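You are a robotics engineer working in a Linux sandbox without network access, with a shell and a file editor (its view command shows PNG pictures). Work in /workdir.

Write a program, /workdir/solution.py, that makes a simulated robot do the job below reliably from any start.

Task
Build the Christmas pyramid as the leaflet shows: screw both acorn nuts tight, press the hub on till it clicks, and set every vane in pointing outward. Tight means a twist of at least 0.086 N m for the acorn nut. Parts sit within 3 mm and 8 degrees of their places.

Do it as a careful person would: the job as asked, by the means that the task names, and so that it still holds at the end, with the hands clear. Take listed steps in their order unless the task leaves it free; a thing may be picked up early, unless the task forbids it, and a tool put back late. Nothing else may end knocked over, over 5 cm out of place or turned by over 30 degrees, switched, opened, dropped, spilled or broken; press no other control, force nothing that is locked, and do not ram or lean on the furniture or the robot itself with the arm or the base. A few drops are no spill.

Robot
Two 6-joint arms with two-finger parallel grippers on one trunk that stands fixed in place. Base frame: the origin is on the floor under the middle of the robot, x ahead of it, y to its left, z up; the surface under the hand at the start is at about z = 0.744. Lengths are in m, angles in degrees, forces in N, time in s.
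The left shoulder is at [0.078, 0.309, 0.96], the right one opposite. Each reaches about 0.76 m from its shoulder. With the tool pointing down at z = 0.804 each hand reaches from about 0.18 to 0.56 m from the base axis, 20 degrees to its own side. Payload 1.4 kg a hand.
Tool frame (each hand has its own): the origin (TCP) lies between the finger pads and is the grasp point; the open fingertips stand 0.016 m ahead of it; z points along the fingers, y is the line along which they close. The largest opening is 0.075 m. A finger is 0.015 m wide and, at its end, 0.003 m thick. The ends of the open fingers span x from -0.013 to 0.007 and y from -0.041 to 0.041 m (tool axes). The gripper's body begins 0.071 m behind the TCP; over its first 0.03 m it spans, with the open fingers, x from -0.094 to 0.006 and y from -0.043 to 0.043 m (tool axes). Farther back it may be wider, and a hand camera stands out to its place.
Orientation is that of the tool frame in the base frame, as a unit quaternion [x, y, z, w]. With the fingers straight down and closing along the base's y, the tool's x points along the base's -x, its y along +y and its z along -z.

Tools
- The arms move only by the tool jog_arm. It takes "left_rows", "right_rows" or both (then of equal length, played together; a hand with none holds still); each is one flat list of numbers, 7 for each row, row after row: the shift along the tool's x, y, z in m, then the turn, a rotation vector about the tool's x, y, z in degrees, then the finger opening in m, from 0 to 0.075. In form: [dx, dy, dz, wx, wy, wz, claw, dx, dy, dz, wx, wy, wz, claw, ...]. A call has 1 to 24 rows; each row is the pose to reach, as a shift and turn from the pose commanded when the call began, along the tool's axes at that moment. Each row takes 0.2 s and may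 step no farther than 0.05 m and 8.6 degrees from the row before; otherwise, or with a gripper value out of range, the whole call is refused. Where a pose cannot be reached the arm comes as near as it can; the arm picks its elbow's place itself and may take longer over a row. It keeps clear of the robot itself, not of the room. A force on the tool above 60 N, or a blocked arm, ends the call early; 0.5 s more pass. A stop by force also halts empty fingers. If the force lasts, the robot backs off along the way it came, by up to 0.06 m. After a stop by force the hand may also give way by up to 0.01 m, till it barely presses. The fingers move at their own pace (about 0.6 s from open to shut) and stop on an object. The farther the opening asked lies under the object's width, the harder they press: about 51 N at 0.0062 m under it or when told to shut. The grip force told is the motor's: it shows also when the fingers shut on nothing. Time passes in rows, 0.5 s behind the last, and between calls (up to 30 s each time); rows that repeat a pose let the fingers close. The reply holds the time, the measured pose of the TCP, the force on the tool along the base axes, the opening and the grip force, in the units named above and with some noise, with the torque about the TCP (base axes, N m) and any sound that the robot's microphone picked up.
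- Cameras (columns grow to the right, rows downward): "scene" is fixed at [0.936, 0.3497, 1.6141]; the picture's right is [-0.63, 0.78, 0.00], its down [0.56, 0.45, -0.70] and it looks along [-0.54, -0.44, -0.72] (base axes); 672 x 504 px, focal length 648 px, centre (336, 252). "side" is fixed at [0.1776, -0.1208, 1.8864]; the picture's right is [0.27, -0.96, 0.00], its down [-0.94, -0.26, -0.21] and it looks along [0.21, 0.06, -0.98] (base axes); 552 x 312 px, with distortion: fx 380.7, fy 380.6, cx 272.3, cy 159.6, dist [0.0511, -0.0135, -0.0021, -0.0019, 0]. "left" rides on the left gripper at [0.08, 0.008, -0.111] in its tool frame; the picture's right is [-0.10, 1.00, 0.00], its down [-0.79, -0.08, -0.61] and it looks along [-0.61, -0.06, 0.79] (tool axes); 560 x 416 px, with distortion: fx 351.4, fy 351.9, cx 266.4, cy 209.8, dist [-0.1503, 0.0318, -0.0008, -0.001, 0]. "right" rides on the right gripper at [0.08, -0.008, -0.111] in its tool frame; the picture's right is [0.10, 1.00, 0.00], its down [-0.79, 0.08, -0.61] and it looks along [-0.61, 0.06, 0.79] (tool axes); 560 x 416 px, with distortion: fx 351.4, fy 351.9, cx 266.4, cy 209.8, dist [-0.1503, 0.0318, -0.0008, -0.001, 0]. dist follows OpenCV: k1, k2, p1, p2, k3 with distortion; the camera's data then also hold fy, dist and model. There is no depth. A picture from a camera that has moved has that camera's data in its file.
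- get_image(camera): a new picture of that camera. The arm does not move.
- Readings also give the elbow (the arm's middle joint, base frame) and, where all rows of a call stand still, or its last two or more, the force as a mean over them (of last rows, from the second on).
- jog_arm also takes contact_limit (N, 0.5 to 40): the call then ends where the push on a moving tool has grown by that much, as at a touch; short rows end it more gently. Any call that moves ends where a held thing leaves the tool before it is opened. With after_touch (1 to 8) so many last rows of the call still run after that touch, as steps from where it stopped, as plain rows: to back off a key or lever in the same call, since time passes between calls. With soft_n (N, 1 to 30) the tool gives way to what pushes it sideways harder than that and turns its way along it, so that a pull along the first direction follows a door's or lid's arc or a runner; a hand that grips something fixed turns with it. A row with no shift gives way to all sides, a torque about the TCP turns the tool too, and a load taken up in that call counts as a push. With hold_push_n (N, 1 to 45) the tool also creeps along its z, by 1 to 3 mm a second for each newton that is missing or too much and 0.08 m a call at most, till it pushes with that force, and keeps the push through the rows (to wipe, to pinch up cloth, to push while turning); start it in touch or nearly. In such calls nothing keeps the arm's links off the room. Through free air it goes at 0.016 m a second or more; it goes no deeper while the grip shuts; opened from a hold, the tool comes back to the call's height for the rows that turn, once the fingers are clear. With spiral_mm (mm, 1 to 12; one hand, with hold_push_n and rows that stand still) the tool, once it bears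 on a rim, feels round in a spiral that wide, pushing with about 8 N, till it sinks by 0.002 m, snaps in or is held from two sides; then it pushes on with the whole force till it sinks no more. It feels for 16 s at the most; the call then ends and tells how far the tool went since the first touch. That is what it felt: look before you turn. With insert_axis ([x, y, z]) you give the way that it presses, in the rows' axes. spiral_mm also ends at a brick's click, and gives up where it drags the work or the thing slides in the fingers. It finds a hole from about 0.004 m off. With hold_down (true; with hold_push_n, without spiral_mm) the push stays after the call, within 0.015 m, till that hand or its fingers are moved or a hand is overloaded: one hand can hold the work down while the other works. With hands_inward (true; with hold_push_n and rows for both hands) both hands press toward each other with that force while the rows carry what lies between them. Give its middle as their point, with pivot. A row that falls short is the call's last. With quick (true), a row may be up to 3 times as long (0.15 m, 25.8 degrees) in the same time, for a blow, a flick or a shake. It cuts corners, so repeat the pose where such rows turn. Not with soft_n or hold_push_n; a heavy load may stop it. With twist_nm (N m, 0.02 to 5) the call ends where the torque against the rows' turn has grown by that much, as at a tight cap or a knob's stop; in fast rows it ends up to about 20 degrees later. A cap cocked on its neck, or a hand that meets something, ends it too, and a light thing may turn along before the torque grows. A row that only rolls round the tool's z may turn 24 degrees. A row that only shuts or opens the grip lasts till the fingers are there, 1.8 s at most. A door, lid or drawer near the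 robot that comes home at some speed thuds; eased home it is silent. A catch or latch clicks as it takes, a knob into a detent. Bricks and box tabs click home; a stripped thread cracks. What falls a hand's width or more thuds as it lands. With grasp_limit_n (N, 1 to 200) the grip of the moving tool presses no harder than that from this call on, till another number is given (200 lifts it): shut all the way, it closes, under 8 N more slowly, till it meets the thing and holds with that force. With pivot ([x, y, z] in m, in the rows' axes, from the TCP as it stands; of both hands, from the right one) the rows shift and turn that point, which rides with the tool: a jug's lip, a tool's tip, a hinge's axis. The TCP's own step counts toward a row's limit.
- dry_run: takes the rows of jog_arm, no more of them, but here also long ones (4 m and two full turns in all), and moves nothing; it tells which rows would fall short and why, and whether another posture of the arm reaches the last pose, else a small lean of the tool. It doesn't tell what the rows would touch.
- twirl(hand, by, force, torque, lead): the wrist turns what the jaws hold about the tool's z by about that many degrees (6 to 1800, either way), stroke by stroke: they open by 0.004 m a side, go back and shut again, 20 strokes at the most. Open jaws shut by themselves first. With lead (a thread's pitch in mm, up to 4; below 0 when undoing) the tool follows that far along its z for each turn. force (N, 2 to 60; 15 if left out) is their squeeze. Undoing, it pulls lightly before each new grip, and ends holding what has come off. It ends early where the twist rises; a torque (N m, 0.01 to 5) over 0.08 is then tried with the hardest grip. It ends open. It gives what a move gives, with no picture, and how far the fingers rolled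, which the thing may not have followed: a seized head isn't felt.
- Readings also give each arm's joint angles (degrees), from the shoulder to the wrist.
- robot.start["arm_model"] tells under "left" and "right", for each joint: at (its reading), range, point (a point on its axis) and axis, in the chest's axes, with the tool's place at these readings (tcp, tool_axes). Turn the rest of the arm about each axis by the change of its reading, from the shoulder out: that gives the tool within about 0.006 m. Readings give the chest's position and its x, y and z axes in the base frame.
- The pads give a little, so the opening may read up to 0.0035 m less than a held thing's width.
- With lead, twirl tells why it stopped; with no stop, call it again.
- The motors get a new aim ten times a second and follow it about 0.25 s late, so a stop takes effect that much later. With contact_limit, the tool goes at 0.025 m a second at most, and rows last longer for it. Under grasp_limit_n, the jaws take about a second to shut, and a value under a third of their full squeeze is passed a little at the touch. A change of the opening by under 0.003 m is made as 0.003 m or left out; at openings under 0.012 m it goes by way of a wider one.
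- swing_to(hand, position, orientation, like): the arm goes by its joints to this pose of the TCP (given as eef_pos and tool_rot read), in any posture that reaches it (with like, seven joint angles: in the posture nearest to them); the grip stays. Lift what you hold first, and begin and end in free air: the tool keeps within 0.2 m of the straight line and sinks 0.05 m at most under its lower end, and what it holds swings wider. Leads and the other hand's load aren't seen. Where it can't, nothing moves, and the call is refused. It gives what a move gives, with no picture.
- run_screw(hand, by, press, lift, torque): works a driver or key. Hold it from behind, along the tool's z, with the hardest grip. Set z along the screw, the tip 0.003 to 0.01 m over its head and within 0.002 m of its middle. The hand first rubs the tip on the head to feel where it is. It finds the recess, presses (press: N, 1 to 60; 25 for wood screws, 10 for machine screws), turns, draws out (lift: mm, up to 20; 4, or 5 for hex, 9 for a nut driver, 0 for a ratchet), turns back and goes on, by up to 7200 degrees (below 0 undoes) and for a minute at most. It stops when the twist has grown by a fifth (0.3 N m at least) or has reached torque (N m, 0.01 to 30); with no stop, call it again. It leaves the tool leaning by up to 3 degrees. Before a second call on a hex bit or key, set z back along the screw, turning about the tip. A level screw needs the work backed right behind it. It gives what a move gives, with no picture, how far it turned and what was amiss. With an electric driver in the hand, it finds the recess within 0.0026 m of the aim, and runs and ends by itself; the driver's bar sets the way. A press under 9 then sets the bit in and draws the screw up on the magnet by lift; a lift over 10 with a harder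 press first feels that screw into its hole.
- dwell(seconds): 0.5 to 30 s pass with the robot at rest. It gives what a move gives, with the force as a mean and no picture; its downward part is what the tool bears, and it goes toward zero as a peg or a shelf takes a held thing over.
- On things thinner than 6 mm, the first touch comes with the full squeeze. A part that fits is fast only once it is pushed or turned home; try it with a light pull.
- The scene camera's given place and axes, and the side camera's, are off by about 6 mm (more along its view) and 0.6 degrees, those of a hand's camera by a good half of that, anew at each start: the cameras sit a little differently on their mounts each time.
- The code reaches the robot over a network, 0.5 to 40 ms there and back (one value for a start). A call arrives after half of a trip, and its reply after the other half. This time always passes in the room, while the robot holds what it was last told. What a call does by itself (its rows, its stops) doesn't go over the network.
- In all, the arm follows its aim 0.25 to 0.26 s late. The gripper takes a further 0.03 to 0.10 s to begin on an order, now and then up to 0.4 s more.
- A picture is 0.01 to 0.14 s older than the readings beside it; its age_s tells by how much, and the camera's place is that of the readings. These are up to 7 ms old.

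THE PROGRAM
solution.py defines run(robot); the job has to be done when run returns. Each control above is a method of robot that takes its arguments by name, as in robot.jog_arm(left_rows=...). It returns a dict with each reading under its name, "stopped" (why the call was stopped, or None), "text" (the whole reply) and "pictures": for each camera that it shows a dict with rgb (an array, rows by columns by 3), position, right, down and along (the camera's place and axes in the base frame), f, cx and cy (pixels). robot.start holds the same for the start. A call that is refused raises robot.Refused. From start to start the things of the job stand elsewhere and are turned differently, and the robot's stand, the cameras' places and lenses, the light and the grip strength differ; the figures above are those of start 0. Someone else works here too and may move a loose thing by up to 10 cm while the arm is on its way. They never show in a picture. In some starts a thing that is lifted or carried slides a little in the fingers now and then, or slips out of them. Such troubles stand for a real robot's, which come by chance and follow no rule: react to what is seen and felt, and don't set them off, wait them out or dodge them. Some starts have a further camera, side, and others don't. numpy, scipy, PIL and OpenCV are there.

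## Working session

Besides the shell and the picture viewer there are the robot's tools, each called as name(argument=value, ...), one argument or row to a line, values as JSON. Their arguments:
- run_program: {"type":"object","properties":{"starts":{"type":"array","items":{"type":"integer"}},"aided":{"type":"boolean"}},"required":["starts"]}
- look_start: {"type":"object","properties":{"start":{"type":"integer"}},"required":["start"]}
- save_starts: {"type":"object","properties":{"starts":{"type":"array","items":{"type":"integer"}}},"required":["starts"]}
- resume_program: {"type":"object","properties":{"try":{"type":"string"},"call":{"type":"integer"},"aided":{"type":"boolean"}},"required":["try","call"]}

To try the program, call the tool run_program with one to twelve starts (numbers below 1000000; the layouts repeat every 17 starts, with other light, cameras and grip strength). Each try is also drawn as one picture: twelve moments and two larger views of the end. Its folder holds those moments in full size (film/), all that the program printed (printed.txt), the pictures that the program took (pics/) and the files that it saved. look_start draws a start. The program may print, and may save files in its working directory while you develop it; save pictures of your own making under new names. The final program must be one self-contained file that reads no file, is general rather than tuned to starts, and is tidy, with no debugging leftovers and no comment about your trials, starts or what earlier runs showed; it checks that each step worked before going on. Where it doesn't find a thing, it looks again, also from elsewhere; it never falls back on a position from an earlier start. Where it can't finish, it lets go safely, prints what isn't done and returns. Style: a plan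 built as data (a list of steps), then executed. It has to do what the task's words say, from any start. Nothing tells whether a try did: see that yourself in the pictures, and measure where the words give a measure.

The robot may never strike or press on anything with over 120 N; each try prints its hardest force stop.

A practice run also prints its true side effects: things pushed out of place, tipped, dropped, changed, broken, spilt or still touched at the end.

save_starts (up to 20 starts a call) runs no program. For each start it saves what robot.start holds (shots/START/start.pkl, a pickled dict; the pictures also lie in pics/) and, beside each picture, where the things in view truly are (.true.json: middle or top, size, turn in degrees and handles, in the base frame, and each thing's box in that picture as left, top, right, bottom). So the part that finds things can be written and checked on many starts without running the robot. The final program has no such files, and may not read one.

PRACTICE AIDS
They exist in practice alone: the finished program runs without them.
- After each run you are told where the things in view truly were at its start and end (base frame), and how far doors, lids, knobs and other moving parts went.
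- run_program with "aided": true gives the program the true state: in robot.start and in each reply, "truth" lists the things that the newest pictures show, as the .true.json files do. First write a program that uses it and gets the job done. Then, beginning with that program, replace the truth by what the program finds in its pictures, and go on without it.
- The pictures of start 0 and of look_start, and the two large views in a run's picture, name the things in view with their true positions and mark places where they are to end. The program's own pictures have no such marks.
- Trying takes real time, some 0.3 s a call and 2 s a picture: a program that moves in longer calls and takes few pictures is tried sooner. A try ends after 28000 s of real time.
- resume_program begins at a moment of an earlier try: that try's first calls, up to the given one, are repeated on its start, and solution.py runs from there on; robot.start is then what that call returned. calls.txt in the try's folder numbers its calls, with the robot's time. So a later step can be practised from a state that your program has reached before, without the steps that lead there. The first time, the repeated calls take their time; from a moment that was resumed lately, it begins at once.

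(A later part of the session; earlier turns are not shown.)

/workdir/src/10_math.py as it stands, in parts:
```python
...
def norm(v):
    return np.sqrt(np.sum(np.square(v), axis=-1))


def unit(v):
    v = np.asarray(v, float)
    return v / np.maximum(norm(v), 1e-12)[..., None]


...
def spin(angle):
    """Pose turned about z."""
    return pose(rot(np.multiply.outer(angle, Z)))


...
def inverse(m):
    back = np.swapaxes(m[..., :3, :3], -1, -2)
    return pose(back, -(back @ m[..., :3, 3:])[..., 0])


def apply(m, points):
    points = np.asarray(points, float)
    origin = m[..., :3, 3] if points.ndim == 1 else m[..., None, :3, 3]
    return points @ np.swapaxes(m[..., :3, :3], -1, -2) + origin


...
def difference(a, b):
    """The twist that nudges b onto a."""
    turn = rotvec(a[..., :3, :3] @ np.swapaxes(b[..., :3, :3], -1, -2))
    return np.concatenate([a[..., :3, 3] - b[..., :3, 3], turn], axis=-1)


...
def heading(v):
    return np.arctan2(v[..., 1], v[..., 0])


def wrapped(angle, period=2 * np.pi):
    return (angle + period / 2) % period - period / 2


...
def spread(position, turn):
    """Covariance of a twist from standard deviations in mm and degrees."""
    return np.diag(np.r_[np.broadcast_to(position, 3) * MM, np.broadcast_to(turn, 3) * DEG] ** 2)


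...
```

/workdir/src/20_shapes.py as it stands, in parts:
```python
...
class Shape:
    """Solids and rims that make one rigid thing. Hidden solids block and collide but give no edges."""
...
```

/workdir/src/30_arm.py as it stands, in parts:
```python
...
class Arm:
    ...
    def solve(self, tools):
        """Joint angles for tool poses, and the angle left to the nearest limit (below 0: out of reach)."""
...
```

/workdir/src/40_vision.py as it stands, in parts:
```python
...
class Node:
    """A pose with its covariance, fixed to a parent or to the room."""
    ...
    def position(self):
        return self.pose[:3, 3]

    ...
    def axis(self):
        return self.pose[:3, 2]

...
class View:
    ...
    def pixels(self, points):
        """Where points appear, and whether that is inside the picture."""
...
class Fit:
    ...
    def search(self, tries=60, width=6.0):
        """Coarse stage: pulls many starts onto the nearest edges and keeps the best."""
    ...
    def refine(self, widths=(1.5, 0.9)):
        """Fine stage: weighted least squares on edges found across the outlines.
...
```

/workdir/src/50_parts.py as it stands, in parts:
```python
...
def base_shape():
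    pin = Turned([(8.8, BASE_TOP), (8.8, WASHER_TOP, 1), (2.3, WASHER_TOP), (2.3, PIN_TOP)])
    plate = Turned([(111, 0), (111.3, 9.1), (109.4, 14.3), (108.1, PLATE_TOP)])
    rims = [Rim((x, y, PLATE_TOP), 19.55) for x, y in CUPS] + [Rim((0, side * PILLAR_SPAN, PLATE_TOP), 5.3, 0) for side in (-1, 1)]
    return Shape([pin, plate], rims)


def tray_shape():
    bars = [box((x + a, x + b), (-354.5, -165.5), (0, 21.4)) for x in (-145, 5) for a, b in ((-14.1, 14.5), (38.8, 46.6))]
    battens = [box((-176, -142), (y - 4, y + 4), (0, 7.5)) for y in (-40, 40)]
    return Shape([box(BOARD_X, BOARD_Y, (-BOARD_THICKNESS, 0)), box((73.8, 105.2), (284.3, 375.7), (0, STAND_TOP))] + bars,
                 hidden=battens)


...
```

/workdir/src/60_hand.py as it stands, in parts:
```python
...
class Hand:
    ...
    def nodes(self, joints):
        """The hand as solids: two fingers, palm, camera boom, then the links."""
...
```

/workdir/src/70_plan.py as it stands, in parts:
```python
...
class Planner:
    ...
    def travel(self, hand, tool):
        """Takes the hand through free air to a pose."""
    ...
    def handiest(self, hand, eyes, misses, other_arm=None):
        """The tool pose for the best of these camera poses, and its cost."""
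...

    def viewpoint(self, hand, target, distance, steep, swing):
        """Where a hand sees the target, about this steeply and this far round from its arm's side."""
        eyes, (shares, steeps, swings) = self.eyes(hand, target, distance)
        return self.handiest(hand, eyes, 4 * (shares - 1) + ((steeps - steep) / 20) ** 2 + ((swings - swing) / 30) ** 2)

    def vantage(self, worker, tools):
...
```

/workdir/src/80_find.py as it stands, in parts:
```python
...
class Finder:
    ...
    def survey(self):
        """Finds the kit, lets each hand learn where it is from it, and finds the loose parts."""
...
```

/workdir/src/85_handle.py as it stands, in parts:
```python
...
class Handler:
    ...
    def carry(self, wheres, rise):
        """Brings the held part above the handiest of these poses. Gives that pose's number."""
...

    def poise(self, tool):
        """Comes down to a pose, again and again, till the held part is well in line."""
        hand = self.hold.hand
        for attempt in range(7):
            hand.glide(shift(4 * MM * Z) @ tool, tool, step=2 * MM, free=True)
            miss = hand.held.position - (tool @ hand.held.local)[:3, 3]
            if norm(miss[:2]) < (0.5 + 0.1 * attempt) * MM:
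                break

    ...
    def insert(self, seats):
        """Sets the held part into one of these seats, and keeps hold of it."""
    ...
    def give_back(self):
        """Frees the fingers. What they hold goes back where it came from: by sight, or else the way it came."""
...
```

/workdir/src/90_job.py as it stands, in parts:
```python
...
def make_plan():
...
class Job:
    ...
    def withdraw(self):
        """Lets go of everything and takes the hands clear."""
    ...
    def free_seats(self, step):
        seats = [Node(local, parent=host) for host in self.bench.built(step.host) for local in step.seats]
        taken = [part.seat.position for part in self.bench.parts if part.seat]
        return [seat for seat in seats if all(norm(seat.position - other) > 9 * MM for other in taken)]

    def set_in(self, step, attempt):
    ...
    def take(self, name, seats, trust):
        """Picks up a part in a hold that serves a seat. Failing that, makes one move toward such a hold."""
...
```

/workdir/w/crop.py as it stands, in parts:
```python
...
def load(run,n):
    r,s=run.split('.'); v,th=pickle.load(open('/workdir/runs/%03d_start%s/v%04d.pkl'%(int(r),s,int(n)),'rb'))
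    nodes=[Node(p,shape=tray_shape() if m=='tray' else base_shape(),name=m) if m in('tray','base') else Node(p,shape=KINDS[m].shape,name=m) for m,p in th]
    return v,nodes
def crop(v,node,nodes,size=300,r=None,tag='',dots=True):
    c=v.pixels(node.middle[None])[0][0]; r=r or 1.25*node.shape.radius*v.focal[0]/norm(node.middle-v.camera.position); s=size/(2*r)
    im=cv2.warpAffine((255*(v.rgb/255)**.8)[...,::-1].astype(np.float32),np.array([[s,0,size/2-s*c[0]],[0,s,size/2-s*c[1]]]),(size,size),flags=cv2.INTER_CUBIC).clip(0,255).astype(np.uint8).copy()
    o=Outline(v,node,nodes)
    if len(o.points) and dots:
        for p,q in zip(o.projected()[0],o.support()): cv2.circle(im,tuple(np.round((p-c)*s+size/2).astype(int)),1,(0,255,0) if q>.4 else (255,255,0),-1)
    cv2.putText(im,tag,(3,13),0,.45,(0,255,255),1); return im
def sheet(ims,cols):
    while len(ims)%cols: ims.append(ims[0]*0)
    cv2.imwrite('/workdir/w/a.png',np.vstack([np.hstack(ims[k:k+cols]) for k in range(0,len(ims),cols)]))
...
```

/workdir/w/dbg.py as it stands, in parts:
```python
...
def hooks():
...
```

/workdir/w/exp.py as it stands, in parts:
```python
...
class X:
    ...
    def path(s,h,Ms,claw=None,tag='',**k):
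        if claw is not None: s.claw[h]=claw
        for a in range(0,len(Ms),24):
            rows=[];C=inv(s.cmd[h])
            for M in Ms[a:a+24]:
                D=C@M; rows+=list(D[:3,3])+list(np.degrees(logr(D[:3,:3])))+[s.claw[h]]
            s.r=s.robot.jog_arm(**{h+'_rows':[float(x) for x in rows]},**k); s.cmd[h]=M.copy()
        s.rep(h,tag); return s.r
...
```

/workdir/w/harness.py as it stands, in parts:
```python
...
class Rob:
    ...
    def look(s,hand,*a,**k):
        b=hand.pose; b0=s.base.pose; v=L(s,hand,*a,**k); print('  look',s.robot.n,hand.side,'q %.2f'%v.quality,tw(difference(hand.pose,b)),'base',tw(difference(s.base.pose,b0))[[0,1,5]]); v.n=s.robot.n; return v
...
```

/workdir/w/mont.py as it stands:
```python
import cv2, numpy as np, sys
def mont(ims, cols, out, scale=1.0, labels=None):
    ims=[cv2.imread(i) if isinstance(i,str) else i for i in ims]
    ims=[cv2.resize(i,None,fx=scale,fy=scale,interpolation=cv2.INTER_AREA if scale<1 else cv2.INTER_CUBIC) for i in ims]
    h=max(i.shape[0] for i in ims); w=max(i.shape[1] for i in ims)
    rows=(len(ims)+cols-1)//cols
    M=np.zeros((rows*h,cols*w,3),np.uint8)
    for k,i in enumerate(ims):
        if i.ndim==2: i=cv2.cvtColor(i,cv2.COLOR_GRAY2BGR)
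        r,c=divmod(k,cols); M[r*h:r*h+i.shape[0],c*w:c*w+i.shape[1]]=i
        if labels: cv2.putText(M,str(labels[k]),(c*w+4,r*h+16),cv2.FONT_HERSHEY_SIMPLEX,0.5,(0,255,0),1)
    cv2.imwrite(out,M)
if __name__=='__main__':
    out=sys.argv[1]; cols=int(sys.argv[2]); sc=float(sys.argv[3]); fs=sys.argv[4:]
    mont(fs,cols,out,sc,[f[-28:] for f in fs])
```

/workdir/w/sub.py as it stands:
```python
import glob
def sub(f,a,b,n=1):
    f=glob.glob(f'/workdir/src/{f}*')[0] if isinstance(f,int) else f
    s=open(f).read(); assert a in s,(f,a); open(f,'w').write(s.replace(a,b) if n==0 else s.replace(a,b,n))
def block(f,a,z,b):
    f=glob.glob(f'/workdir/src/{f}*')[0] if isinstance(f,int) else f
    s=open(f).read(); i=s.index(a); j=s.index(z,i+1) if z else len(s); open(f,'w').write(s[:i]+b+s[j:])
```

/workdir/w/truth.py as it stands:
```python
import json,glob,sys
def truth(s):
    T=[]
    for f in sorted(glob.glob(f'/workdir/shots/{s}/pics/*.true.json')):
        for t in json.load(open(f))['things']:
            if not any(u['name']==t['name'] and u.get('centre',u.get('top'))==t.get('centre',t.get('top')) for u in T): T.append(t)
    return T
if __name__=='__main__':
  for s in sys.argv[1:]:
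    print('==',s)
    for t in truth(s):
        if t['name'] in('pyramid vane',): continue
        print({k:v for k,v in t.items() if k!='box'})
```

View /workdir/w/a.png

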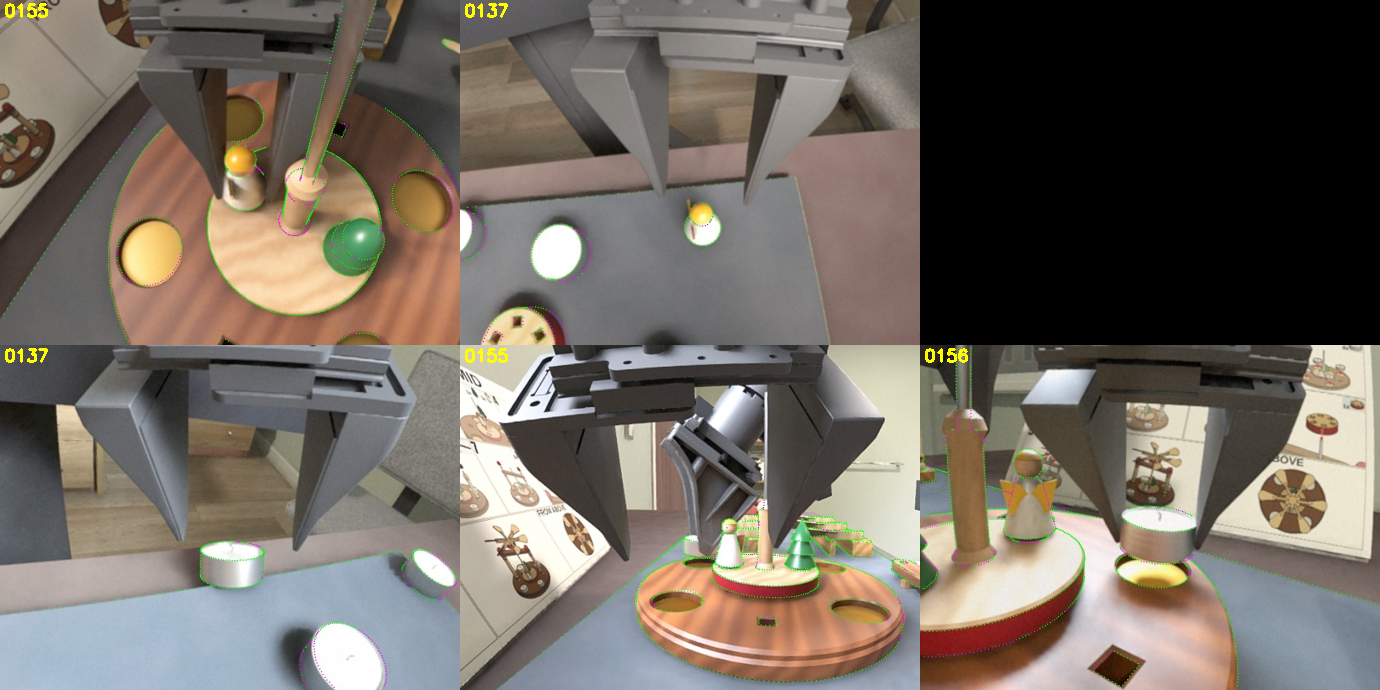

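```bash
cd /workdir/w && cat > /tmp/e.py <<'E'
import sys,re,glob; sys.path.insert(0,'/workdir/w')
from sub import *
sub(70,"""    def viewpoint(self, hand, target, distance, steep, swing):""","""    def viewpoint(self, hand, target, distance, steep, swing, other_arm=None):""")
sub(70,"""        return self.handiest(hand, eyes, 4 * (shares - 1) + ((steeps - steep) / 20) ** 2 + ((swings - swing) / 30) ** 2)
""","""        misses = 4 * (shares - 1) + ((steeps - steep) / 20) ** 2 + ((swings - swing) / 30) ** 2
        return self.handiest(hand, eyes, misses, other_arm)
""")
sub(85,"""    def poise(self, tool):""",'''    def close_ups(self, seats):
        """Holds the part up over a seat, and gives the other hand's close views of its foot."""
        hand, views = self.hold.hand, []
        self.carry([seat.pose for seat in seats], 75 * MM)
        hand.partner.opening = OPEN
        for swing in (-40, -20, 0, 20, 40):
            tool, cost = self.planner.viewpoint(hand.partner, hand.held.position, 0.16, 15, swing, hand.nodes(hand.joints))
            if cost < np.inf and norm(difference(tool, hand.partner.pose)[:3]) > 15 * MM:
                with contextlib.suppress(Trouble):
                    self.planner.travel(hand.partner, tool)
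                    views.append(self.bench.look(hand.partner))
        return views

    def poise(self, tool):''')
E
python /tmp/e.py; cd ..; cat > solution.py <<'E'
import sys; sys.path.insert(0,'/workdir/w')
import dbg
from harness import *
def run(robot):
    dbg.hooks(); J=Job(Rob(robot),make_plan()); b=J.bench; H=J.handler
    try:
        J.finder.survey(); step=[s for s in J.plan if s.name=='pillar'][0]; J.set_in(J.plan[0],3)
    except Trouble as e: print(e); H.give_back()
    try:
        seats=J.free_seats(step); p=J.take('pillar',seats,0.1); D=[]
        for a in (0,11,34):
            S=[Node(s.local@spin(a*DEG),parent=s.parent) for s in seats][:1+(a!=11)]
            try: V=H.close_ups(S)
            except Trouble as e: print(e); continue
            D.append((V,p.pose,[(t.name,t.pose) for t in [b.tray,b.base]+b.parts if t is not p])); pickle.dump(D,open('turn.pkl','wb'))
            print('VIEWS',[(round(norm(v.camera.position-p.position)/MM),round(heading(v.camera.position-p.position)/DEG)) for v in V])
        J.withdraw()
    except Exception: traceback.print_exc(file=sys.stdout)
E
```

```text
(no output)
```

run_program(
  starts=[56,61,55,57,65,59],
)

```text
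start 56: the program ran to its end; ended at 258 s after 106 calls; force stops 0; side effects: none; picture: runs/040_start56/film.png
truly, at the start (base frame, m): carousel with spindle middle [0.452, 0.184, 0.825], turned -60.0 degrees; turned angel middle [0.424, 0.4, 0.759], turned 21.0 degrees; turned spruce middle [0.412, 0.326, 0.771], turned 71.0 degrees; turned pillar middle [0.472, 0.285, 0.82], turned -90.0 degrees; turned pillar middle [0.471, 0.345, 0.82], turned -90.0 degrees; cross beam middle [0.224, -0.016, 0.76], turned -90.0 degrees; pyramid vane middle [0.435, -0.196, 0.772], turned 0.0 degrees; pyramid vane middle [0.435, -0.276, 0.772], turned 0.0 degrees; pyramid vane middle [0.435, -0.356, 0.772], turned 0.0 degrees; pyramid vane middle [0.285, -0.196, 0.772], turned 0.0 degrees; pyramid vane middle [0.285, -0.276, 0.772], turned 0.0 degrees; pyramid vane middle [0.285, -0.356, 0.772], turned 0.0 degrees; wax tea light middle [0.247, 0.134, 0.755], turned -90.0 degrees; wax tea light middle [0.195, 0.215, 0.752], turned 164.0 degrees; wax tea light middle [0.247, 0.274, 0.755], turned -90.0 degrees; wax tea light middle [0.264, 0.347, 0.755], turned -18.0 degrees
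truly, at the end (base frame, m): carousel with spindle middle [0.382, -0.015, 0.846], turned -97.0 degrees; turned angel middle [0.424, 0.4, 0.759], turned 21.0 degrees; turned spruce middle [0.412, 0.326, 0.771], turned 71.0 degrees; turned pillar middle [0.472, 0.285, 0.82], turned -90.0 degrees; turned pillar middle [0.471, 0.345, 0.82], turned -90.0 degrees; cross beam middle [0.224, -0.016, 0.76], turned -90.0 degrees; pyramid vane middle [0.435, -0.196, 0.772], turned 0.0 degrees; pyramid vane middle [0.435, -0.276, 0.772], turned 0.0 degrees; pyramid vane middle [0.435, -0.356, 0.772], turned 0.0 degrees; pyramid vane middle [0.285, -0.196, 0.772], turned 0.0 degrees; pyramid vane middle [0.285, -0.276, 0.772], turned 0.0 degrees; pyramid vane middle [0.285, -0.356, 0.772], turned 0.0 degrees; wax tea light middle [0.247, 0.134, 0.755], turned -90.0 degrees; wax tea light middle [0.195, 0.215, 0.752], turned 164.0 degrees; wax tea light middle [0.247, 0.274, 0.755], turned -90.0 degrees; wax tea light middle [0.264, 0.347, 0.755], turned -18.0 degrees

start 61: the program ran to its end; ended at 239 s after 107 calls; force stops 0; side effects: none; picture: runs/040_start61/film.png
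truly, at the start (base frame, m): carousel with spindle middle [0.552, 0.218, 0.827], turned -60.0 degrees; turned angel middle [0.361, 0.332, 0.773], turned 67.0 degrees; turned spruce middle [0.513, 0.321, 0.773], turned -73.0 degrees; turned pillar middle [0.573, 0.318, 0.822], turned -90.0 degrees; turned pillar middle [0.573, 0.378, 0.822], turned -90.0 degrees; cross beam middle [0.321, 0.02, 0.762], turned -90.0 degrees; pyramid vane middle [0.53, -0.162, 0.775], turned 0.0 degrees; pyramid vane middle [0.529, -0.242, 0.775], turned 0.0 degrees; pyramid vane middle [0.529, -0.322, 0.775], turned 0.0 degrees; pyramid vane middle [0.38, -0.16, 0.775], turned 0.0 degrees; pyramid vane middle [0.379, -0.24, 0.775], turned 0.0 degrees; pyramid vane middle [0.379, -0.32, 0.775], turned 0.0 degrees; wax tea light middle [0.317, 0.155, 0.757], turned 86.0 degrees; wax tea light middle [0.306, 0.281, 0.757], turned -28.0 degrees; wax tea light middle [0.402, 0.411, 0.757], turned 94.0 degrees; wax tea light middle [0.348, 0.38, 0.757], turned -90.0 degrees
truly, at the end (base frame, m): carousel with spindle middle [0.48, 0.019, 0.848], turned -90.0 degrees; turned angel middle [0.361, 0.332, 0.773], turned 67.0 degrees; turned spruce middle [0.513, 0.321, 0.773], turned -73.0 degrees; turned pillar middle [0.572, 0.319, 0.822], turned -90.0 degrees; turned pillar middle [0.573, 0.378, 0.822], turned -90.0 degrees; cross beam middle [0.321, 0.02, 0.762], turned -90.0 degrees; pyramid vane middle [0.53, -0.162, 0.775], turned 0.0 degrees; pyramid vane middle [0.529, -0.242, 0.775], turned 0.0 degrees; pyramid vane middle [0.529, -0.322, 0.775], turned 0.0 degrees; pyramid vane middle [0.38, -0.16, 0.775], turned 0.0 degrees; pyramid vane middle [0.379, -0.24, 0.775],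 turned 0.0 degrees; pyramid vane middle [0.379, -0.32, 0.775], turned 0.0 degrees; wax tea light middle [0.317, 0.155, 0.757], turned 86.0 degrees; wax tea light middle [0.306, 0.281, 0.757], turned -28.0 degrees; wax tea light middle [0.402, 0.411, 0.757], turned 94.0 degrees; wax tea light middle [0.348, 0.38, 0.757], turned -90.0 degrees

start 55: the program ran to its end; ended at 233 s after 101 calls; force stops 0; side effects: none; picture: runs/040_start55/film.png
truly, at the start (base frame, m): carousel with spindle middle [0.574, 0.069, 0.833], turned -76.0 degrees; turned angel middle [0.535, 0.187, 0.778], turned -119.0 degrees; turned spruce middle [0.564, 0.237, 0.779], turned -79.0 degrees; turned pillar middle [0.601, 0.181, 0.827], turned -91.0 degrees; turned pillar middle [0.602, 0.241, 0.827], turned -91.0 degrees; cross beam middle [0.346, -0.113, 0.767], turned -91.0 degrees; pyramid vane middle [0.552, -0.298, 0.78], turned -1.0 degrees; pyramid vane middle [0.55, -0.378, 0.78], turned -1.0 degrees; pyramid vane middle [0.549, -0.458, 0.78], turned -1.0 degrees; pyramid vane middle [0.402, -0.294, 0.78], turned -1.0 degrees; pyramid vane middle [0.4, -0.374, 0.78], turned -1.0 degrees; pyramid vane middle [0.399, -0.454, 0.78], turned -1.0 degrees; wax tea light middle [0.339, 0.043, 0.762], turned -13.0 degrees; wax tea light middle [0.323, 0.116, 0.759], turned -1.0 degrees; wax tea light middle [0.421, 0.225, 0.762], turned 128.0 degrees; wax tea light middle [0.411, 0.295, 0.758], turned -102.0 degrees
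truly, at the end (base frame, m): carousel with spindle middle [0.505, -0.117, 0.854], turned -77.0 degrees; turned angel middle [0.535, 0.187, 0.778], turned -119.0 degrees; turned spruce middle [0.564, 0.237, 0.779], turned -79.0 degrees; turned pillar middle [0.6, 0.181, 0.827], turned -91.0 degrees; turned pillar middle [0.602, 0.241, 0.827], turned -91.0 degrees; cross beam middle [0.346, -0.113, 0.767], turned -91.0 degrees; pyramid vane middle [0.552, -0.298, 0.78], turned -1.0 degrees; pyramid vane middle [0.55, -0.378, 0.78], turned -1.0 degrees; pyramid vane middle [0.549, -0.458, 0.78], turned -1.0 degrees; pyramid vane middle [0.402, -0.294, 0.78], turned -1.0 degrees; pyramid vane middle [0.4, -0.374, 0.78], turned -1.0 degrees; pyramid vane middle [0.399, -0.454, 0.78], turned -1.0 degrees; wax tea light middle [0.339, 0.043, 0.762], turned -13.0 degrees; wax tea light middle [0.322, 0.116, 0.759], turned -1.0 degrees; wax tea light middle [0.421, 0.225, 0.762], turned 128.0 degrees; wax tea light middle [0.411, 0.295, 0.758], turned -101.0 degrees

start 57: the program ran to its end; ended at 236 s after 99 calls; force stops 0; side effects: none; picture: runs/040_start57/film.png
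truly, at the start (base frame, m): carousel with spindle middle [0.622, 0.17, 0.835], turned -66.0 degrees; turned angel middle [0.607, 0.422, 0.755], turned 159.0 degrees; turned spruce middle [0.5, 0.375, 0.781], turned 133.0 degrees; turned pillar middle [0.653, 0.267, 0.83], turned -96.0 degrees; turned pillar middle [0.66, 0.326, 0.83], turned -96.0 degrees; cross beam middle [0.372, -0.004, 0.77], turned -96.0 degrees; pyramid vane middle [0.561, -0.206, 0.782], turned -6.0 degrees; pyramid vane middle [0.552, -0.285, 0.782], turned -6.0 degrees; pyramid vane middle [0.543, -0.365, 0.782], turned -6.0 degrees; pyramid vane middle [0.412, -0.189, 0.782], turned -6.0 degrees; pyramid vane middle [0.403, -0.269, 0.782], turned -6.0 degrees; pyramid vane middle [0.394, -0.348, 0.782], turned -6.0 degrees; wax tea light middle [0.377, 0.13, 0.765], turned 150.0 degrees; wax tea light middle [0.42, 0.212, 0.765], turned -96.0 degrees; wax tea light middle [0.428, 0.282, 0.765], turned -96.0 degrees; wax tea light middle [0.54, 0.314, 0.765], turned -150.0 degrees
truly, at the end (base frame, m): carousel with spindle middle [0.53, -0.022, 0.856], turned -67.0 degrees; turned angel middle [0.607, 0.422, 0.755], turned 159.0 degrees; turned spruce middle [0.5, 0.375, 0.781], turned 133.0 degrees; turned pillar middle [0.653, 0.266, 0.83], turned -96.0 degrees; turned pillar middle [0.66, 0.326, 0.83], turned -96.0 degrees; cross beam middle [0.372, -0.004, 0.77], turned -96.0 degrees; pyramid vane middle [0.561, -0.206, 0.782], turned -6.0 degrees; pyramid vane middle [0.552, -0.286, 0.782], turned -6.0 degrees; pyramid vane middle [0.543, -0.365, 0.782], turned -6.0 degrees; pyramid vane middle [0.412, -0.189, 0.782], turned -6.0 degrees; pyramid vane middle [0.403, -0.269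, 0.782], turned -6.0 degrees; pyramid vane middle [0.394, -0.348, 0.782], turned -6.0 degrees; wax tea light middle [0.377, 0.13, 0.765], turned 150.0 degrees; wax tea light middle [0.42, 0.212, 0.765], turned -96.0 degrees; wax tea light middle [0.428, 0.282, 0.765], turned -96.0 degrees; wax tea light middle [0.54, 0.314, 0.765], turned -150.0 degrees

start 65: the program ran to its end; ended at 313 s after 126 calls; force stops 0; side effects: none; picture: runs/040_start65/film.png
truly, at the start (base frame, m): carousel with spindle middle [0.457, 0.132, 0.831], turned -65.0 degrees; turned angel middle [0.43, 0.233, 0.777], turned 52.0 degrees; turned spruce middle [0.38, 0.395, 0.75], turned -17.0 degrees; turned pillar middle [0.485, 0.23, 0.825], turned -95.0 degrees; turned pillar middle [0.49, 0.29, 0.825], turned -95.0 degrees; cross beam middle [0.212, -0.048, 0.765], turned -95.0 degrees; pyramid vane middle [0.407, -0.245, 0.778], turned -5.0 degrees; pyramid vane middle [0.4, -0.325, 0.778], turned -5.0 degrees; pyramid vane middle [0.393, -0.404, 0.778], turned -5.0 degrees; pyramid vane middle [0.257, -0.232, 0.778], turned -5.0 degrees; pyramid vane middle [0.251, -0.312, 0.778], turned -5.0 degrees; pyramid vane middle [0.244, -0.392, 0.778], turned -5.0 degrees; wax tea light middle [0.215, 0.086, 0.76], turned -45.0 degrees; wax tea light middle [0.284, 0.192, 0.76], turned -65.0 degrees; wax tea light middle [0.289, 0.289, 0.76], turned 89.0 degrees; wax tea light middle [0.289, 0.358, 0.756], turned 59.0 degrees
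truly, at the end (base frame, m): carousel with spindle middle [0.371, -0.061, 0.852], turned -102.0 degrees; turned angel middle [0.43, 0.233, 0.777], turned 52.0 degrees; turned spruce middle [0.38, 0.395, 0.75], turned -17.0 degrees; turned pillar middle [0.486, 0.23, 0.825], turned -95.0 degrees; turned pillar middle [0.49, 0.29, 0.825], turned -95.0 degrees; cross beam middle [0.212, -0.048, 0.765], turned -95.0 degrees; pyramid vane middle [0.407, -0.245, 0.778], turned -5.0 degrees; pyramid vane middle [0.4, -0.325, 0.778], turned -5.0 degrees; pyramid vane middle [0.393, -0.404, 0.778], turned -5.0 degrees; pyramid vane middle [0.257, -0.232, 0.778], turned -5.0 degrees; pyramid vane middle [0.251, -0.312, 0.778], turned -5.0 degrees; pyramid vane middle [0.244, -0.392, 0.778], turned -5.0 degrees; wax tea light middle [0.215, 0.086, 0.76], turned -45.0 degrees; wax tea light middle [0.284, 0.192, 0.76], turned -65.0 degrees; wax tea light middle [0.289, 0.289, 0.76], turned 89.0 degrees; wax tea light middle [0.289, 0.358, 0.756], turned 59.0 degrees

start 59: the program ran to its end; ended at 235 s after 99 calls; force stops 0; side effects: none; picture: runs/040_start59/film.png
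truly, at the start (base frame, m): carousel with spindle middle [0.63, 0.099, 0.828], turned -67.0 degrees; turned angel middle [0.582, 0.206, 0.774], turned -97.0 degrees; turned spruce middle [0.464, 0.28, 0.774], turned 98.0 degrees; turned pillar middle [0.661, 0.196, 0.823], turned -97.0 degrees; turned pillar middle [0.668, 0.256, 0.823], turned -97.0 degrees; cross beam middle [0.379, -0.073, 0.763], turned -97.0 degrees; pyramid vane middle [0.567, -0.276, 0.776], turned -7.0 degrees; pyramid vane middle [0.558, -0.355, 0.776], turned -7.0 degrees; pyramid vane middle [0.548, -0.435, 0.776], turned -7.0 degrees; pyramid vane middle [0.418, -0.258, 0.776], turned -7.0 degrees; pyramid vane middle [0.409, -0.338, 0.776], turned -7.0 degrees; pyramid vane middle [0.399, -0.417, 0.776], turned -7.0 degrees; wax tea light middle [0.39, 0.293, 0.754], turned 177.0 degrees; wax tea light middle [0.405, 0.15, 0.758], turned 173.0 degrees; wax tea light middle [0.436, 0.213, 0.758], turned -97.0 degrees; wax tea light middle [0.536, 0.311, 0.758], turned 148.0 degrees
truly, at the end (base frame, m): carousel with spindle middle [0.537, -0.091, 0.849], turned -66.0 degrees; turned angel middle [0.582, 0.206, 0.774], turned -97.0 degrees; turned spruce middle [0.446, 0.255, 0.774], turned 98.0 degrees; turned pillar middle [0.66, 0.197, 0.823], turned -97.0 degrees; turned pillar middle [0.668, 0.256, 0.823], turned -97.0 degrees; cross beam middle [0.379, -0.073, 0.763], turned -97.0 degrees; pyramid vane middle [0.567, -0.276, 0.776], turned -7.0 degrees; pyramid vane middle [0.558, -0.355, 0.776], turned -7.0 degrees; pyramid vane middle [0.548, -0.435, 0.776], turned -7.0 degrees; pyramid vane middle [0.418, -0.259, 0.776], turned -7.0 degrees; pyramid vane middle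 [0.409, -0.338, 0.776], turned -7.0 degrees; pyramid vane middle [0.399, -0.417, 0.776], turned -7.0 degrees; wax tea light middle [0.39, 0.293, 0.753], turned 177.0 degrees; wax tea light middle [0.405, 0.15, 0.758], turned 173.0 degrees; wax tea light middle [0.436, 0.213, 0.758], turned -97.0 degrees; wax tea light middle [0.536, 0.311, 0.758], turned 148.0 degrees
```

```bash
cd /workdir/w && grep -h "VIEWS\|Trace\|!!\|^the" ../runs/040_*/log.txt | cut -c1-150; cat > t51.py <<'E'
from crop import *
FOOT=Shape([box((-5,5),(-5,5),(0,TENON))]); ROUND=Shape(KINDS['pillar'].shape.solids[1:])
def data():
    for f in sorted(glob.glob('/workdir/runs/040_*/turn.pkl')):
        for V,P,th in pickle.load(open(f,'rb')):
            nodes=[Node(p,shape=tray_shape() if m=='tray' else base_shape(),name=m) if m in('tray','base') else Node(p,shape=KINDS[m].shape,name=m) for m,p in th]
            yield f[23:25],V,P,nodes
if __name__=='__main__':
    ims=[]
    for k,(s,V,P,nodes) in enumerate(data()):
        for v in V if k%3==1 else []:
            n=Node(P,spread(3,.5),shape=ROUND); f=Fit([v],[n],[n],nodes).search(40,8).refine()
            foot=Node(n.pose,shape=FOOT)
            ims.append(crop(v,foot,nodes+[n],200,r=30,tag='%s %.2f'%(s,f.quality)))
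    sheet(ims,7)
E
python t51.py
```

```text
the pillar cannot be set down as it is held
the pillar cannot be set down as it is held
the pillar cannot be set down as it is held
  !! 30 jog_arm ["left hand out of reach, approached as far as the arm can: row 18 (row 18: the arm would meet the robot's body; short by 0.007 m and 
VIEWS []
VIEWS []
VIEWS []
VIEWS []
VIEWS []
the pillar cannot be set down as it is held
the pillar cannot be set down as it is held
the pillar cannot be set down as it is held
the pillar cannot be set down as it is held
the pillar cannot be set down as it is held
the pillar cannot be set down as it is held
the pillar cannot be set down as it is held
  !! 29 jog_arm ["left hand out of reach, approached as far as the arm can: row 8 (row 8: the arm would meet the robot's body; short by 0.008 m and 2.
  !! 58 jog_arm ["left hand out of reach, approached as far as the arm can: row 2 (row 2: the arm would meet the robot's body; short by 0.008 m and 2.
VIEWS []
the pillar cannot be set down as it is held
the pillar cannot be set down as it is heldTraceback (most recent call last):
  File "/workdir/w/t51.py", line 15, in <module>
    sheet(ims,7)
    ~~~~~^^^^^^^
  File "/workdir/w/crop.py", line 16, in sheet
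    cv2.imwrite('/workdir/w/a.png',np.vstack([np.hstack(ims[k:k+cols]) for k in range(0,len(ims),cols)]))
                                   ~~~~~~~~~^^^^^^^^^^^^^^^^^^^^^^^^^^^^^^^^^^^^^^^^^^^^^^^^^^^^^^^^^^^^
    return _nx.concatenate(arrs, 0, dtype=dtype, casting=casting)
           ~~~~~~~~~~~~~~~^^^^^^^^^^^^^^^^^^^^^^^^^^^^^^^^^^^^^^^
ValueError: need at least one array to concatenate
```

View /workdir/w/a.png

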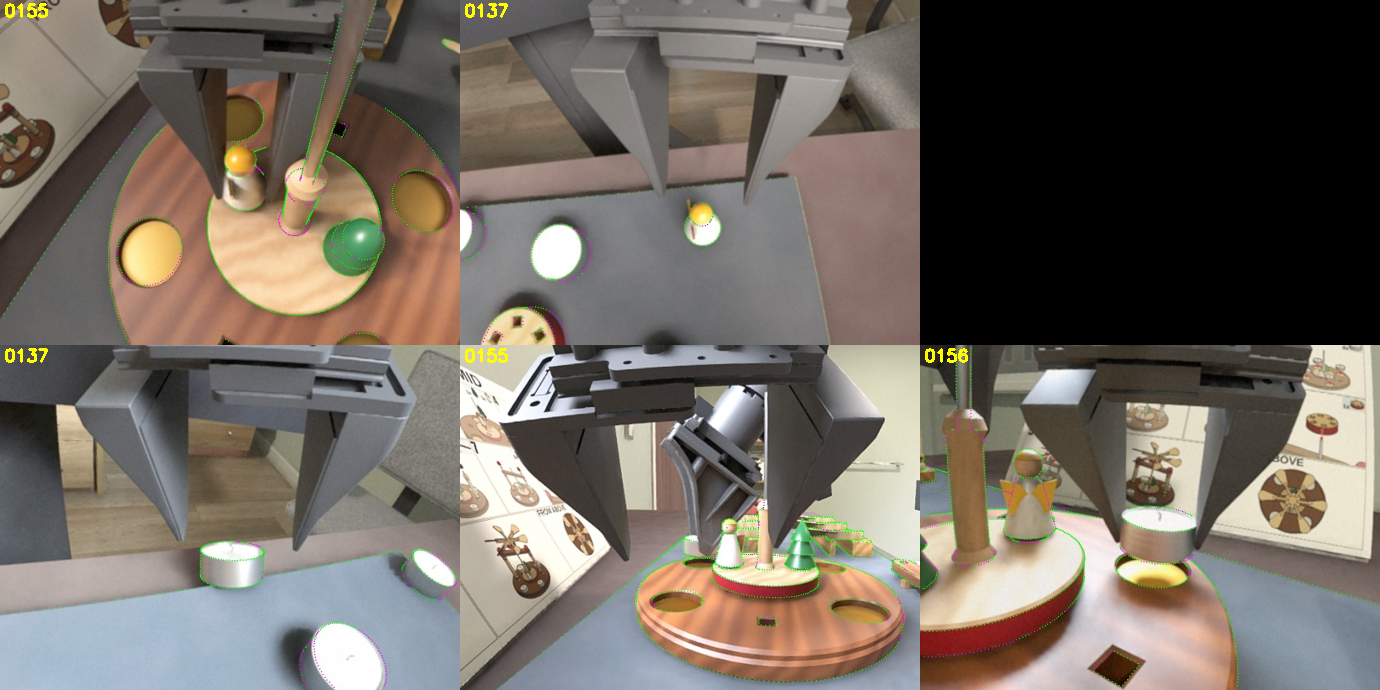

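```bash
cd /workdir/w && grep "!!" ../runs/040_*/log.txt | cut -c1-60; cat > t52.py <<'E'
from crop import *
import re
ROUND=Shape(KINDS['pillar'].shape.solids[1:])
D=[]
for d in sorted(glob.glob('/workdir/runs/03[48]_start*')):
    run='%d.%s'%(int(d.split('/')[-1][:3]),d.split('start')[1]); last=[]; first=False
    for l in open(d+'/log.txt'):
        w=l.split()
        if w[0]=='look': last=(last+[int(w[1])])[-2:]
        if w[0]=='watch': first=w[2]=='2'; k=0
        if w[0]=='lowered': low=w[2]=='True'
        if w[0]=='watch': low=False
        if w[:2]==['sight','pillar'] and first and last and not low:
            (v,nodes),(v2,_)=load(run,last[0]),load(run,last[1]); n=last[0]; last=[]
            p=max([x for x in nodes if x.name=='pillar'],key=lambda x:x.position[2]); p.cov=spread((6,6,6),(3,3,0))
            f=Fit([v,v2],[p],[p],nodes).search(200,8).refine(); p.cov=spread((1,1,2),(.5,.5,0)); f=Fit([v],[p],[p],nodes).search(20,3).refine()
            v.camera=Node(v.camera.pose); D.append((run,n,k,v,p.pose,[(x.name,x.pose) for x in nodes if x is not p],f.quality)); k+=1
pickle.dump(D,open('turns.pkl','wb')); print(len(D))
E
python t52.py; cat > t53.py <<'E'
from crop import *
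from scipy.special import ndtr
D=pickle.load(open('turns.pkl','rb'))
def curve(v,P,half=5,blur=1.0):
    eye=apply(inverse(P),v.camera.position); out=unit(eye*[1,1,0]); side=np.cross(Z,out); px=norm(eye)/v.focal[0]/MM; tan=eye[2]/norm(eye[:2])
    u=np.arange(-9.5,9.6,.5); w=np.linspace(2.5,max(11-10.5*tan,3.5),5)
    pix=v.pixels(apply(P,(u[:,None,None]*side+w[:,None]*Z)*MM))[0].astype(np.float32)
    prof=cv2.remap(v.channels,pix,None,cv2.INTER_CUBIC).mean(axis=1)
    a=wrapped(np.radians(np.arange(-45,45))+np.pi/4-heading(eye),np.pi/2)
    edges=np.sqrt(2)*half*np.sin(a[:,None]+np.array([-1,0,1])*np.pi/2)
    sh=np.linspace(-.6,.6,7)
    A=ndtr((u[:,None]-edges[:,None,None]-sh[:,None,None])/(blur*px)); A=np.diff(A,prepend=1,append=0,axis=-1)*-1
    prof=prof-prof.mean(0)
    c=np.linalg.solve(np.swapaxes(A,-1,-2)@A+.03*np.eye(4),np.swapaxes(A,-1,-2)@prof)
    sse=(prof*(prof-A@c)).sum(axis=(-1,-2))
    return (-np.log(sse+50)-.15*(sh/.5)**2).max(axis=1),wrapped(heading(eye),np.pi/2)/DEG,np.arctan(tan)/DEG,norm(eye)
if __name__=='__main__':
  for half in(4.8,5,5.2,5.4):
    for blur in (.8,1,1.2):
        e=np.array([np.argmax(curve(d[3],d[4],half,blur)[0])-45 for d in D if d[2]==0 and not(d[0]=='38.61' and d[1]>320 or d[0]=='38.56' and d[1]>390)])
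        print(half,blur,len(e),np.percentile(abs(e),[50,75,90]),(abs(e)<=3).mean().round(2),end=' | ')
    print()
  for d in D:
    c,az,el,r=curve(d[3],d[4]); print(d[0],d[1],'az%.0f el%.0f'%(az,el),np.argmax(c)-45,'%.1f/%.1f'%(c.max()-c[45],np.ptp(c)),end='; ')
E
python t53.py
```

```text
../runs/040_start56/log.txt:  !! 30 jog_arm ["left hand out 
../runs/040_start65/log.txt:  !! 29 jog_arm ["left hand out 
../runs/040_start65/log.txt:  !! 58 jog_arm ["left hand out Traceback (most recent call last):
  File "/workdir/w/t52.py", line 14, in <module>
    (v,nodes),(v2,_)=load(run,last[0]),load(run,last[1]); n=last[0]; last=[]
                                                ~~~~^^^
IndexError: list index out of range
Traceback (most recent call last):
  File "/workdir/w/t53.py", line 3, in <module>
    D=pickle.load(open('turns.pkl','rb'))
                  ~~~~^^^^^^^^^^^^^^^^^^
FileNotFoundError: [Errno 2] No such file or directory: 'turns.pkl'
```

```bash
cd /workdir/w && sed -i "s/and first and last and not low/and first and len(last)==2 and last[1]==last[0]+1 and not low/" t52.py && python t52.py && python t53.py
```

```text
117
4.8 0.8 46 [ 6.  12.5 23.5] 0.37 | 4.8 1 46 [ 5. 13. 24.] 0.39 | 4.8 1.2 46 [ 6.5 15.5 27. ] 0.37 | 
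5 0.8 46 [ 5. 11. 27.] 0.37 | 5 1 46 [ 5.   13.75 27.  ] 0.37 | 5 1.2 46 [ 6.  15.  29.5] 0.33 | 
5.2 0.8 46 [ 5.   14.75 24.5 ] 0.41 | 5.2 1 46 [ 5.  13.5 24.5] 0.43 | 5.2 1.2 46 [ 7.   14.75 28.5 ] 0.33 | 
5.4 0.8 46 [ 5.   14.75 22.5 ] 0.35 | 5.4 1 46 [ 7.   18.25 23.5 ] 0.3 | 5.4 1.2 46 [ 8.5 19.  27. ] 0.26 | 
34.34 687 az39 el20 8 0.2/1.8; 34.34 711 az-18 el29 4 0.0/1.3; 34.35 319 az-14 el29 8 0.2/2.0; 34.35 341 az-37 el19 20 0.3/2.5; 34.36 354 az-18 el29 2 0.0/2.6; 34.36 379 az-25 el28 6 0.4/3.2; 34.37 237 az-0 el29 -14 0.6/0.6; 34.37 263 az15 el29 2 0.1/2.8; 34.39 502 az3 el29 9 0.3/0.3; 34.39 528 az18 el29 2 0.1/2.5; 34.40 327 az-19 el20 4 0.3/3.0; 34.40 354 az-6 el29 -11 0.9/2.0; 34.42 270 az-7 el20 0 0.0/1.9; 34.42 283 az-9 el20 4 0.3/2.5; 34.42 306 az-13 el27 -21 0.0/1.4; 34.43 351 az-44 el21 -10 0.3/2.0; 34.43 373 az-7 el29 -13 0.6/2.9; 34.44 305 az-40 el20 -5 0.1/2.9; 34.44 328 az-7 el28 -1 0.0/1.5; 34.46 240 az4 el30 -2 0.0/1.7; 34.46 264 az19 el29 2 0.0/3.3; 34.47 279 az-11 el21 0 0.0/1.5; 34.47 304 az-13 el28 0 0.0/2.8; 34.48 319 az2 el29 -19 0.7/0.8; 34.48 345 az19 el29 -2 0.0/3.3; 38.51 295 az40 el28 0 0.0/3.3; 38.51 318 az-18 el28 -3 0.1/2.4; 38.53 288 az-37 el29 -5 0.1/2.2; 38.53 298 az-36 el29 3 0.0/2.0; 38.53 327 az-24 el27 5 0.2/2.6; 38.54 306 az-19 el30 -36 0.2/1.9; 38.54 314 az-19 el29 -32 0.7/2.1; 38.54 340 az-4 el29 -7 0.0/1.0; 38.55 295 az-34 el28 30 0.3/2.8; 38.55 321 az-19 el29 -3 0.2/2.7; 38.56 383 az1 el29 -21 1.4/2.4; 38.56 394 az0 el28 -9 1.6/2.6; 38.56 401 az0 el29 -14 2.9/3.1; 38.56 408 az0 el28 -12 0.6/1.1; 38.56 415 az0 el29 -15 2.0/2.9; 38.56 427 az0 el29 -16 3.0/3.1; 38.56 434 az1 el29 -14 2.5/2.7; 38.56 443 az0 el28 -13 0.8/1.1; 38.56 459 az-34 el20 -6 0.2/2.9; 38.56 481 az1 el28 -13 3.1/3.3; 38.56 492 az0 el31 -12 2.2/2.2; 38.56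 506 az0 el31 -13 2.1/2.2; 38.56 516 az0 el31 -16 2.7/2.7; 38.56 529 az1 el30 -15 2.5/2.6; 38.56 539 az0 el30 -15 2.6/2.6; 38.56 552 az1 el29 -16 3.0/3.1; 38.56 562 az1 el31 -17 2.9/3.0; 38.56 577 az-35 el21 -11 1.2/3.0; 38.56 585 az-35 el21 -13 0.9/2.1; 38.56 609 az0 el28 -19 3.4/3.4; 38.56 621 az-0 el30 -15 3.1/3.1; 38.56 632 az0 el30 -18 3.3/3.3; 38.56 641 az0 el31 -17 2.0/2.1; 38.56 651 az0 el31 -16 2.2/2.2; 38.56 659 az1 el29 -16 3.6/3.8; 38.56 671 az0 el30 -18 2.6/2.6; 38.56 679 az1 el29 -15 2.5/2.7; 38.56 693 az-35 el20 -12 1.3/2.9; 38.56 704 az-35 el20 -11 1.2/2.8; 38.58 583 az-28 el21 -12 0.8/1.8; 38.58 608 az-41 el28 -4 0.1/2.7; 38.61 286 az-19 el28 4 0.0/1.4; 38.61 333 az42 el29 -34 2.5/2.7; 38.61 343 az43 el29 32 2.6/2.6; 38.61 353 az43 el29 32 3.3/3.3; 38.61 363 az42 el29 -34 2.7/2.7; 38.61 374 az43 el28 -34 2.9/2.9; 38.61 386 az42 el29 -35 2.0/2.0; 38.61 397 az42 el29 -35 2.2/2.3; 38.61 406 az42 el30 -34 2.7/2.7; 38.61 441 az-7 el30 38 2.2/2.7; 38.61 452 az-7 el30 -38 1.5/1.7; 38.61 464 az-6 el33 -34 3.5/3.6; 38.61 476 az-6 el30 -26 2.6/2.7; 38.61 486 az-7 el30 -38 1.8/1.9; 38.61 494 az-6 el30 -39 1.3/1.4; 38.61 505 az-7 el31 -27 2.8/2.9; 38.61 518 az-7 el30 -37 1.1/1.1; 38.61 550 az-7 el30 -42 2.5/2.7; 38.61 561 az-7 el30 -35 2.0/2.1; 38.61 572 az-7 el30 -31 3.3/3.4; 38.61 582 az-7 el30 -34 4.1/4.1; 38.61 589 az-7 el29 -30 2.8/2.9; 38.61 600 az-8 el30 -36 1.8/1.8; 38.61 608 az-7 el31 -36 4.3/4.3; 38.61 619 az-7 el30 -36 3.9/3.9; 38.61 650 az42 el30 -36 1.8/1.8; 38.61 659 az43 el30 31 2.8/2.9; 38.61 667 az43 el30 33 2.1/2.1; 38.61 678 az43 el30 -34 2.7/2.7; 38.61 690 az43 el31 -36 2.0/2.0; 38.61 703 az43 el30 -33 2.4/2.5; 38.61 716 az43 el30 -33 1.7/1.7; 38.61 728 az43 el30 -34 2.7/2.7; 38.61 761 az43 el30 -36 3.0/3.0; 38.61 770 az44 el30 -35 2.7/2.7; 38.61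 781 az44 el30 -35 2.5/2.5; 38.61 788 az44 el30 35 2.4/2.4; 38.61 802 az43 el31 -33 1.7/1.7; 38.61 809 az44 el30 -34 2.9/2.9; 38.61 818 az44 el30 -35 3.0/3.0; 38.61 828 az43 el30 -34 2.6/2.7; 38.62 250 az7 el19 -3 0.1/1.9; 38.62 275 az-19 el28 -35 0.2/2.2; 38.63 265 az-15 el19 1 0.0/1.2; 38.63 288 az-41 el29 -5 0.1/3.5; 38.65 263 az-17 el29 -26 0.3/1.2; 38.65 286 az-41 el28 0 0.0/3.0; 38.66 341 az-26 el20 34 0.8/3.0; 38.66 366 az-12 el29 -2 0.1/3.1; 38.67 262 az10 el29 28 0.3/1.0; 38.67 286 az23 el28 14 0.2/1.2; 
```

```bash
cd /workdir/w && cat > t54.py <<'E'
from crop import *
for ns in([316,318],[320,322],[322,324],[430,432],[428,430],[537,539],[539,541],[637,639],[639,641],[748,750],[750,752]):
    L=[load('38.61',n) for n in ns]; V=[l[0] for l in L]; nodes=L[-1][1]
    p=max([x for x in nodes if x.name=='pillar'],key=lambda x:-x.axis[2]); w=p.local; ev=[];q=[]
    if p.axis[2]>.5: continue
    for a in range(-45,45,5):
        p.local=w@spin(a*DEG); p.cov=spread(1,.5); f=Fit(V,[p],[p],nodes).refine(); ev.append(f.evidence); q.append(f.quality*500)
    print(ns,np.argmax(ev)*5-45,np.argmax(q)*5-45,np.round(ev-np.min(ev)).astype(int))
E
python t54.py
```

```text
[316, 318] -30 -30 [ 5  9 10 12  8  8  6  4  1  1  1  0  0  3  3  4  5  6]
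[320, 322] -35 -35 [ 9 12 14 14 13  9  6  4  3  0  0  1  1  2  6  7  5  9]
[322, 324] -30 -30 [11 13 14 15 12  9  5  2  0  0  0  2  2  4  6  7  9 11]
[430, 432] -30 -30 [ 5  4  8 10  8  5  2  1  0  0  0  3  3  3  2  5  4  7]
[428, 430] -30 -35 [10 13 16 16 12  6  2  0  2  2  2  2  2  6  5  5  6  5]
[537, 539] -30 -30 [ 7 12 14 15 13 10  6  3  1  0  0  1  2  3  3  4  7  6]
[539, 541] -30 -30 [ 6  5  7 10  8  5  0  0  0  1  1  1  0  1  0  3  4  6]
[637, 639] -30 -30 [ 8 12 16 18 17 13  7  3  0  2  0  1  2  2  7  8  8  7]
[639, 641] -30 -30 [ 9  7 10 12 10  6  2  0  0  0  2  2  1  4  5  7  5  7]
[748, 750] -30 -30 [10 14 15 15 12  6  5  1  0  0  0  0  3  4  6  7  7  7]
[750, 752] -30 -30 [ 7  7 10 12 11  6  2  0  1  1  1  1  3  3  5  6  7  9]
```

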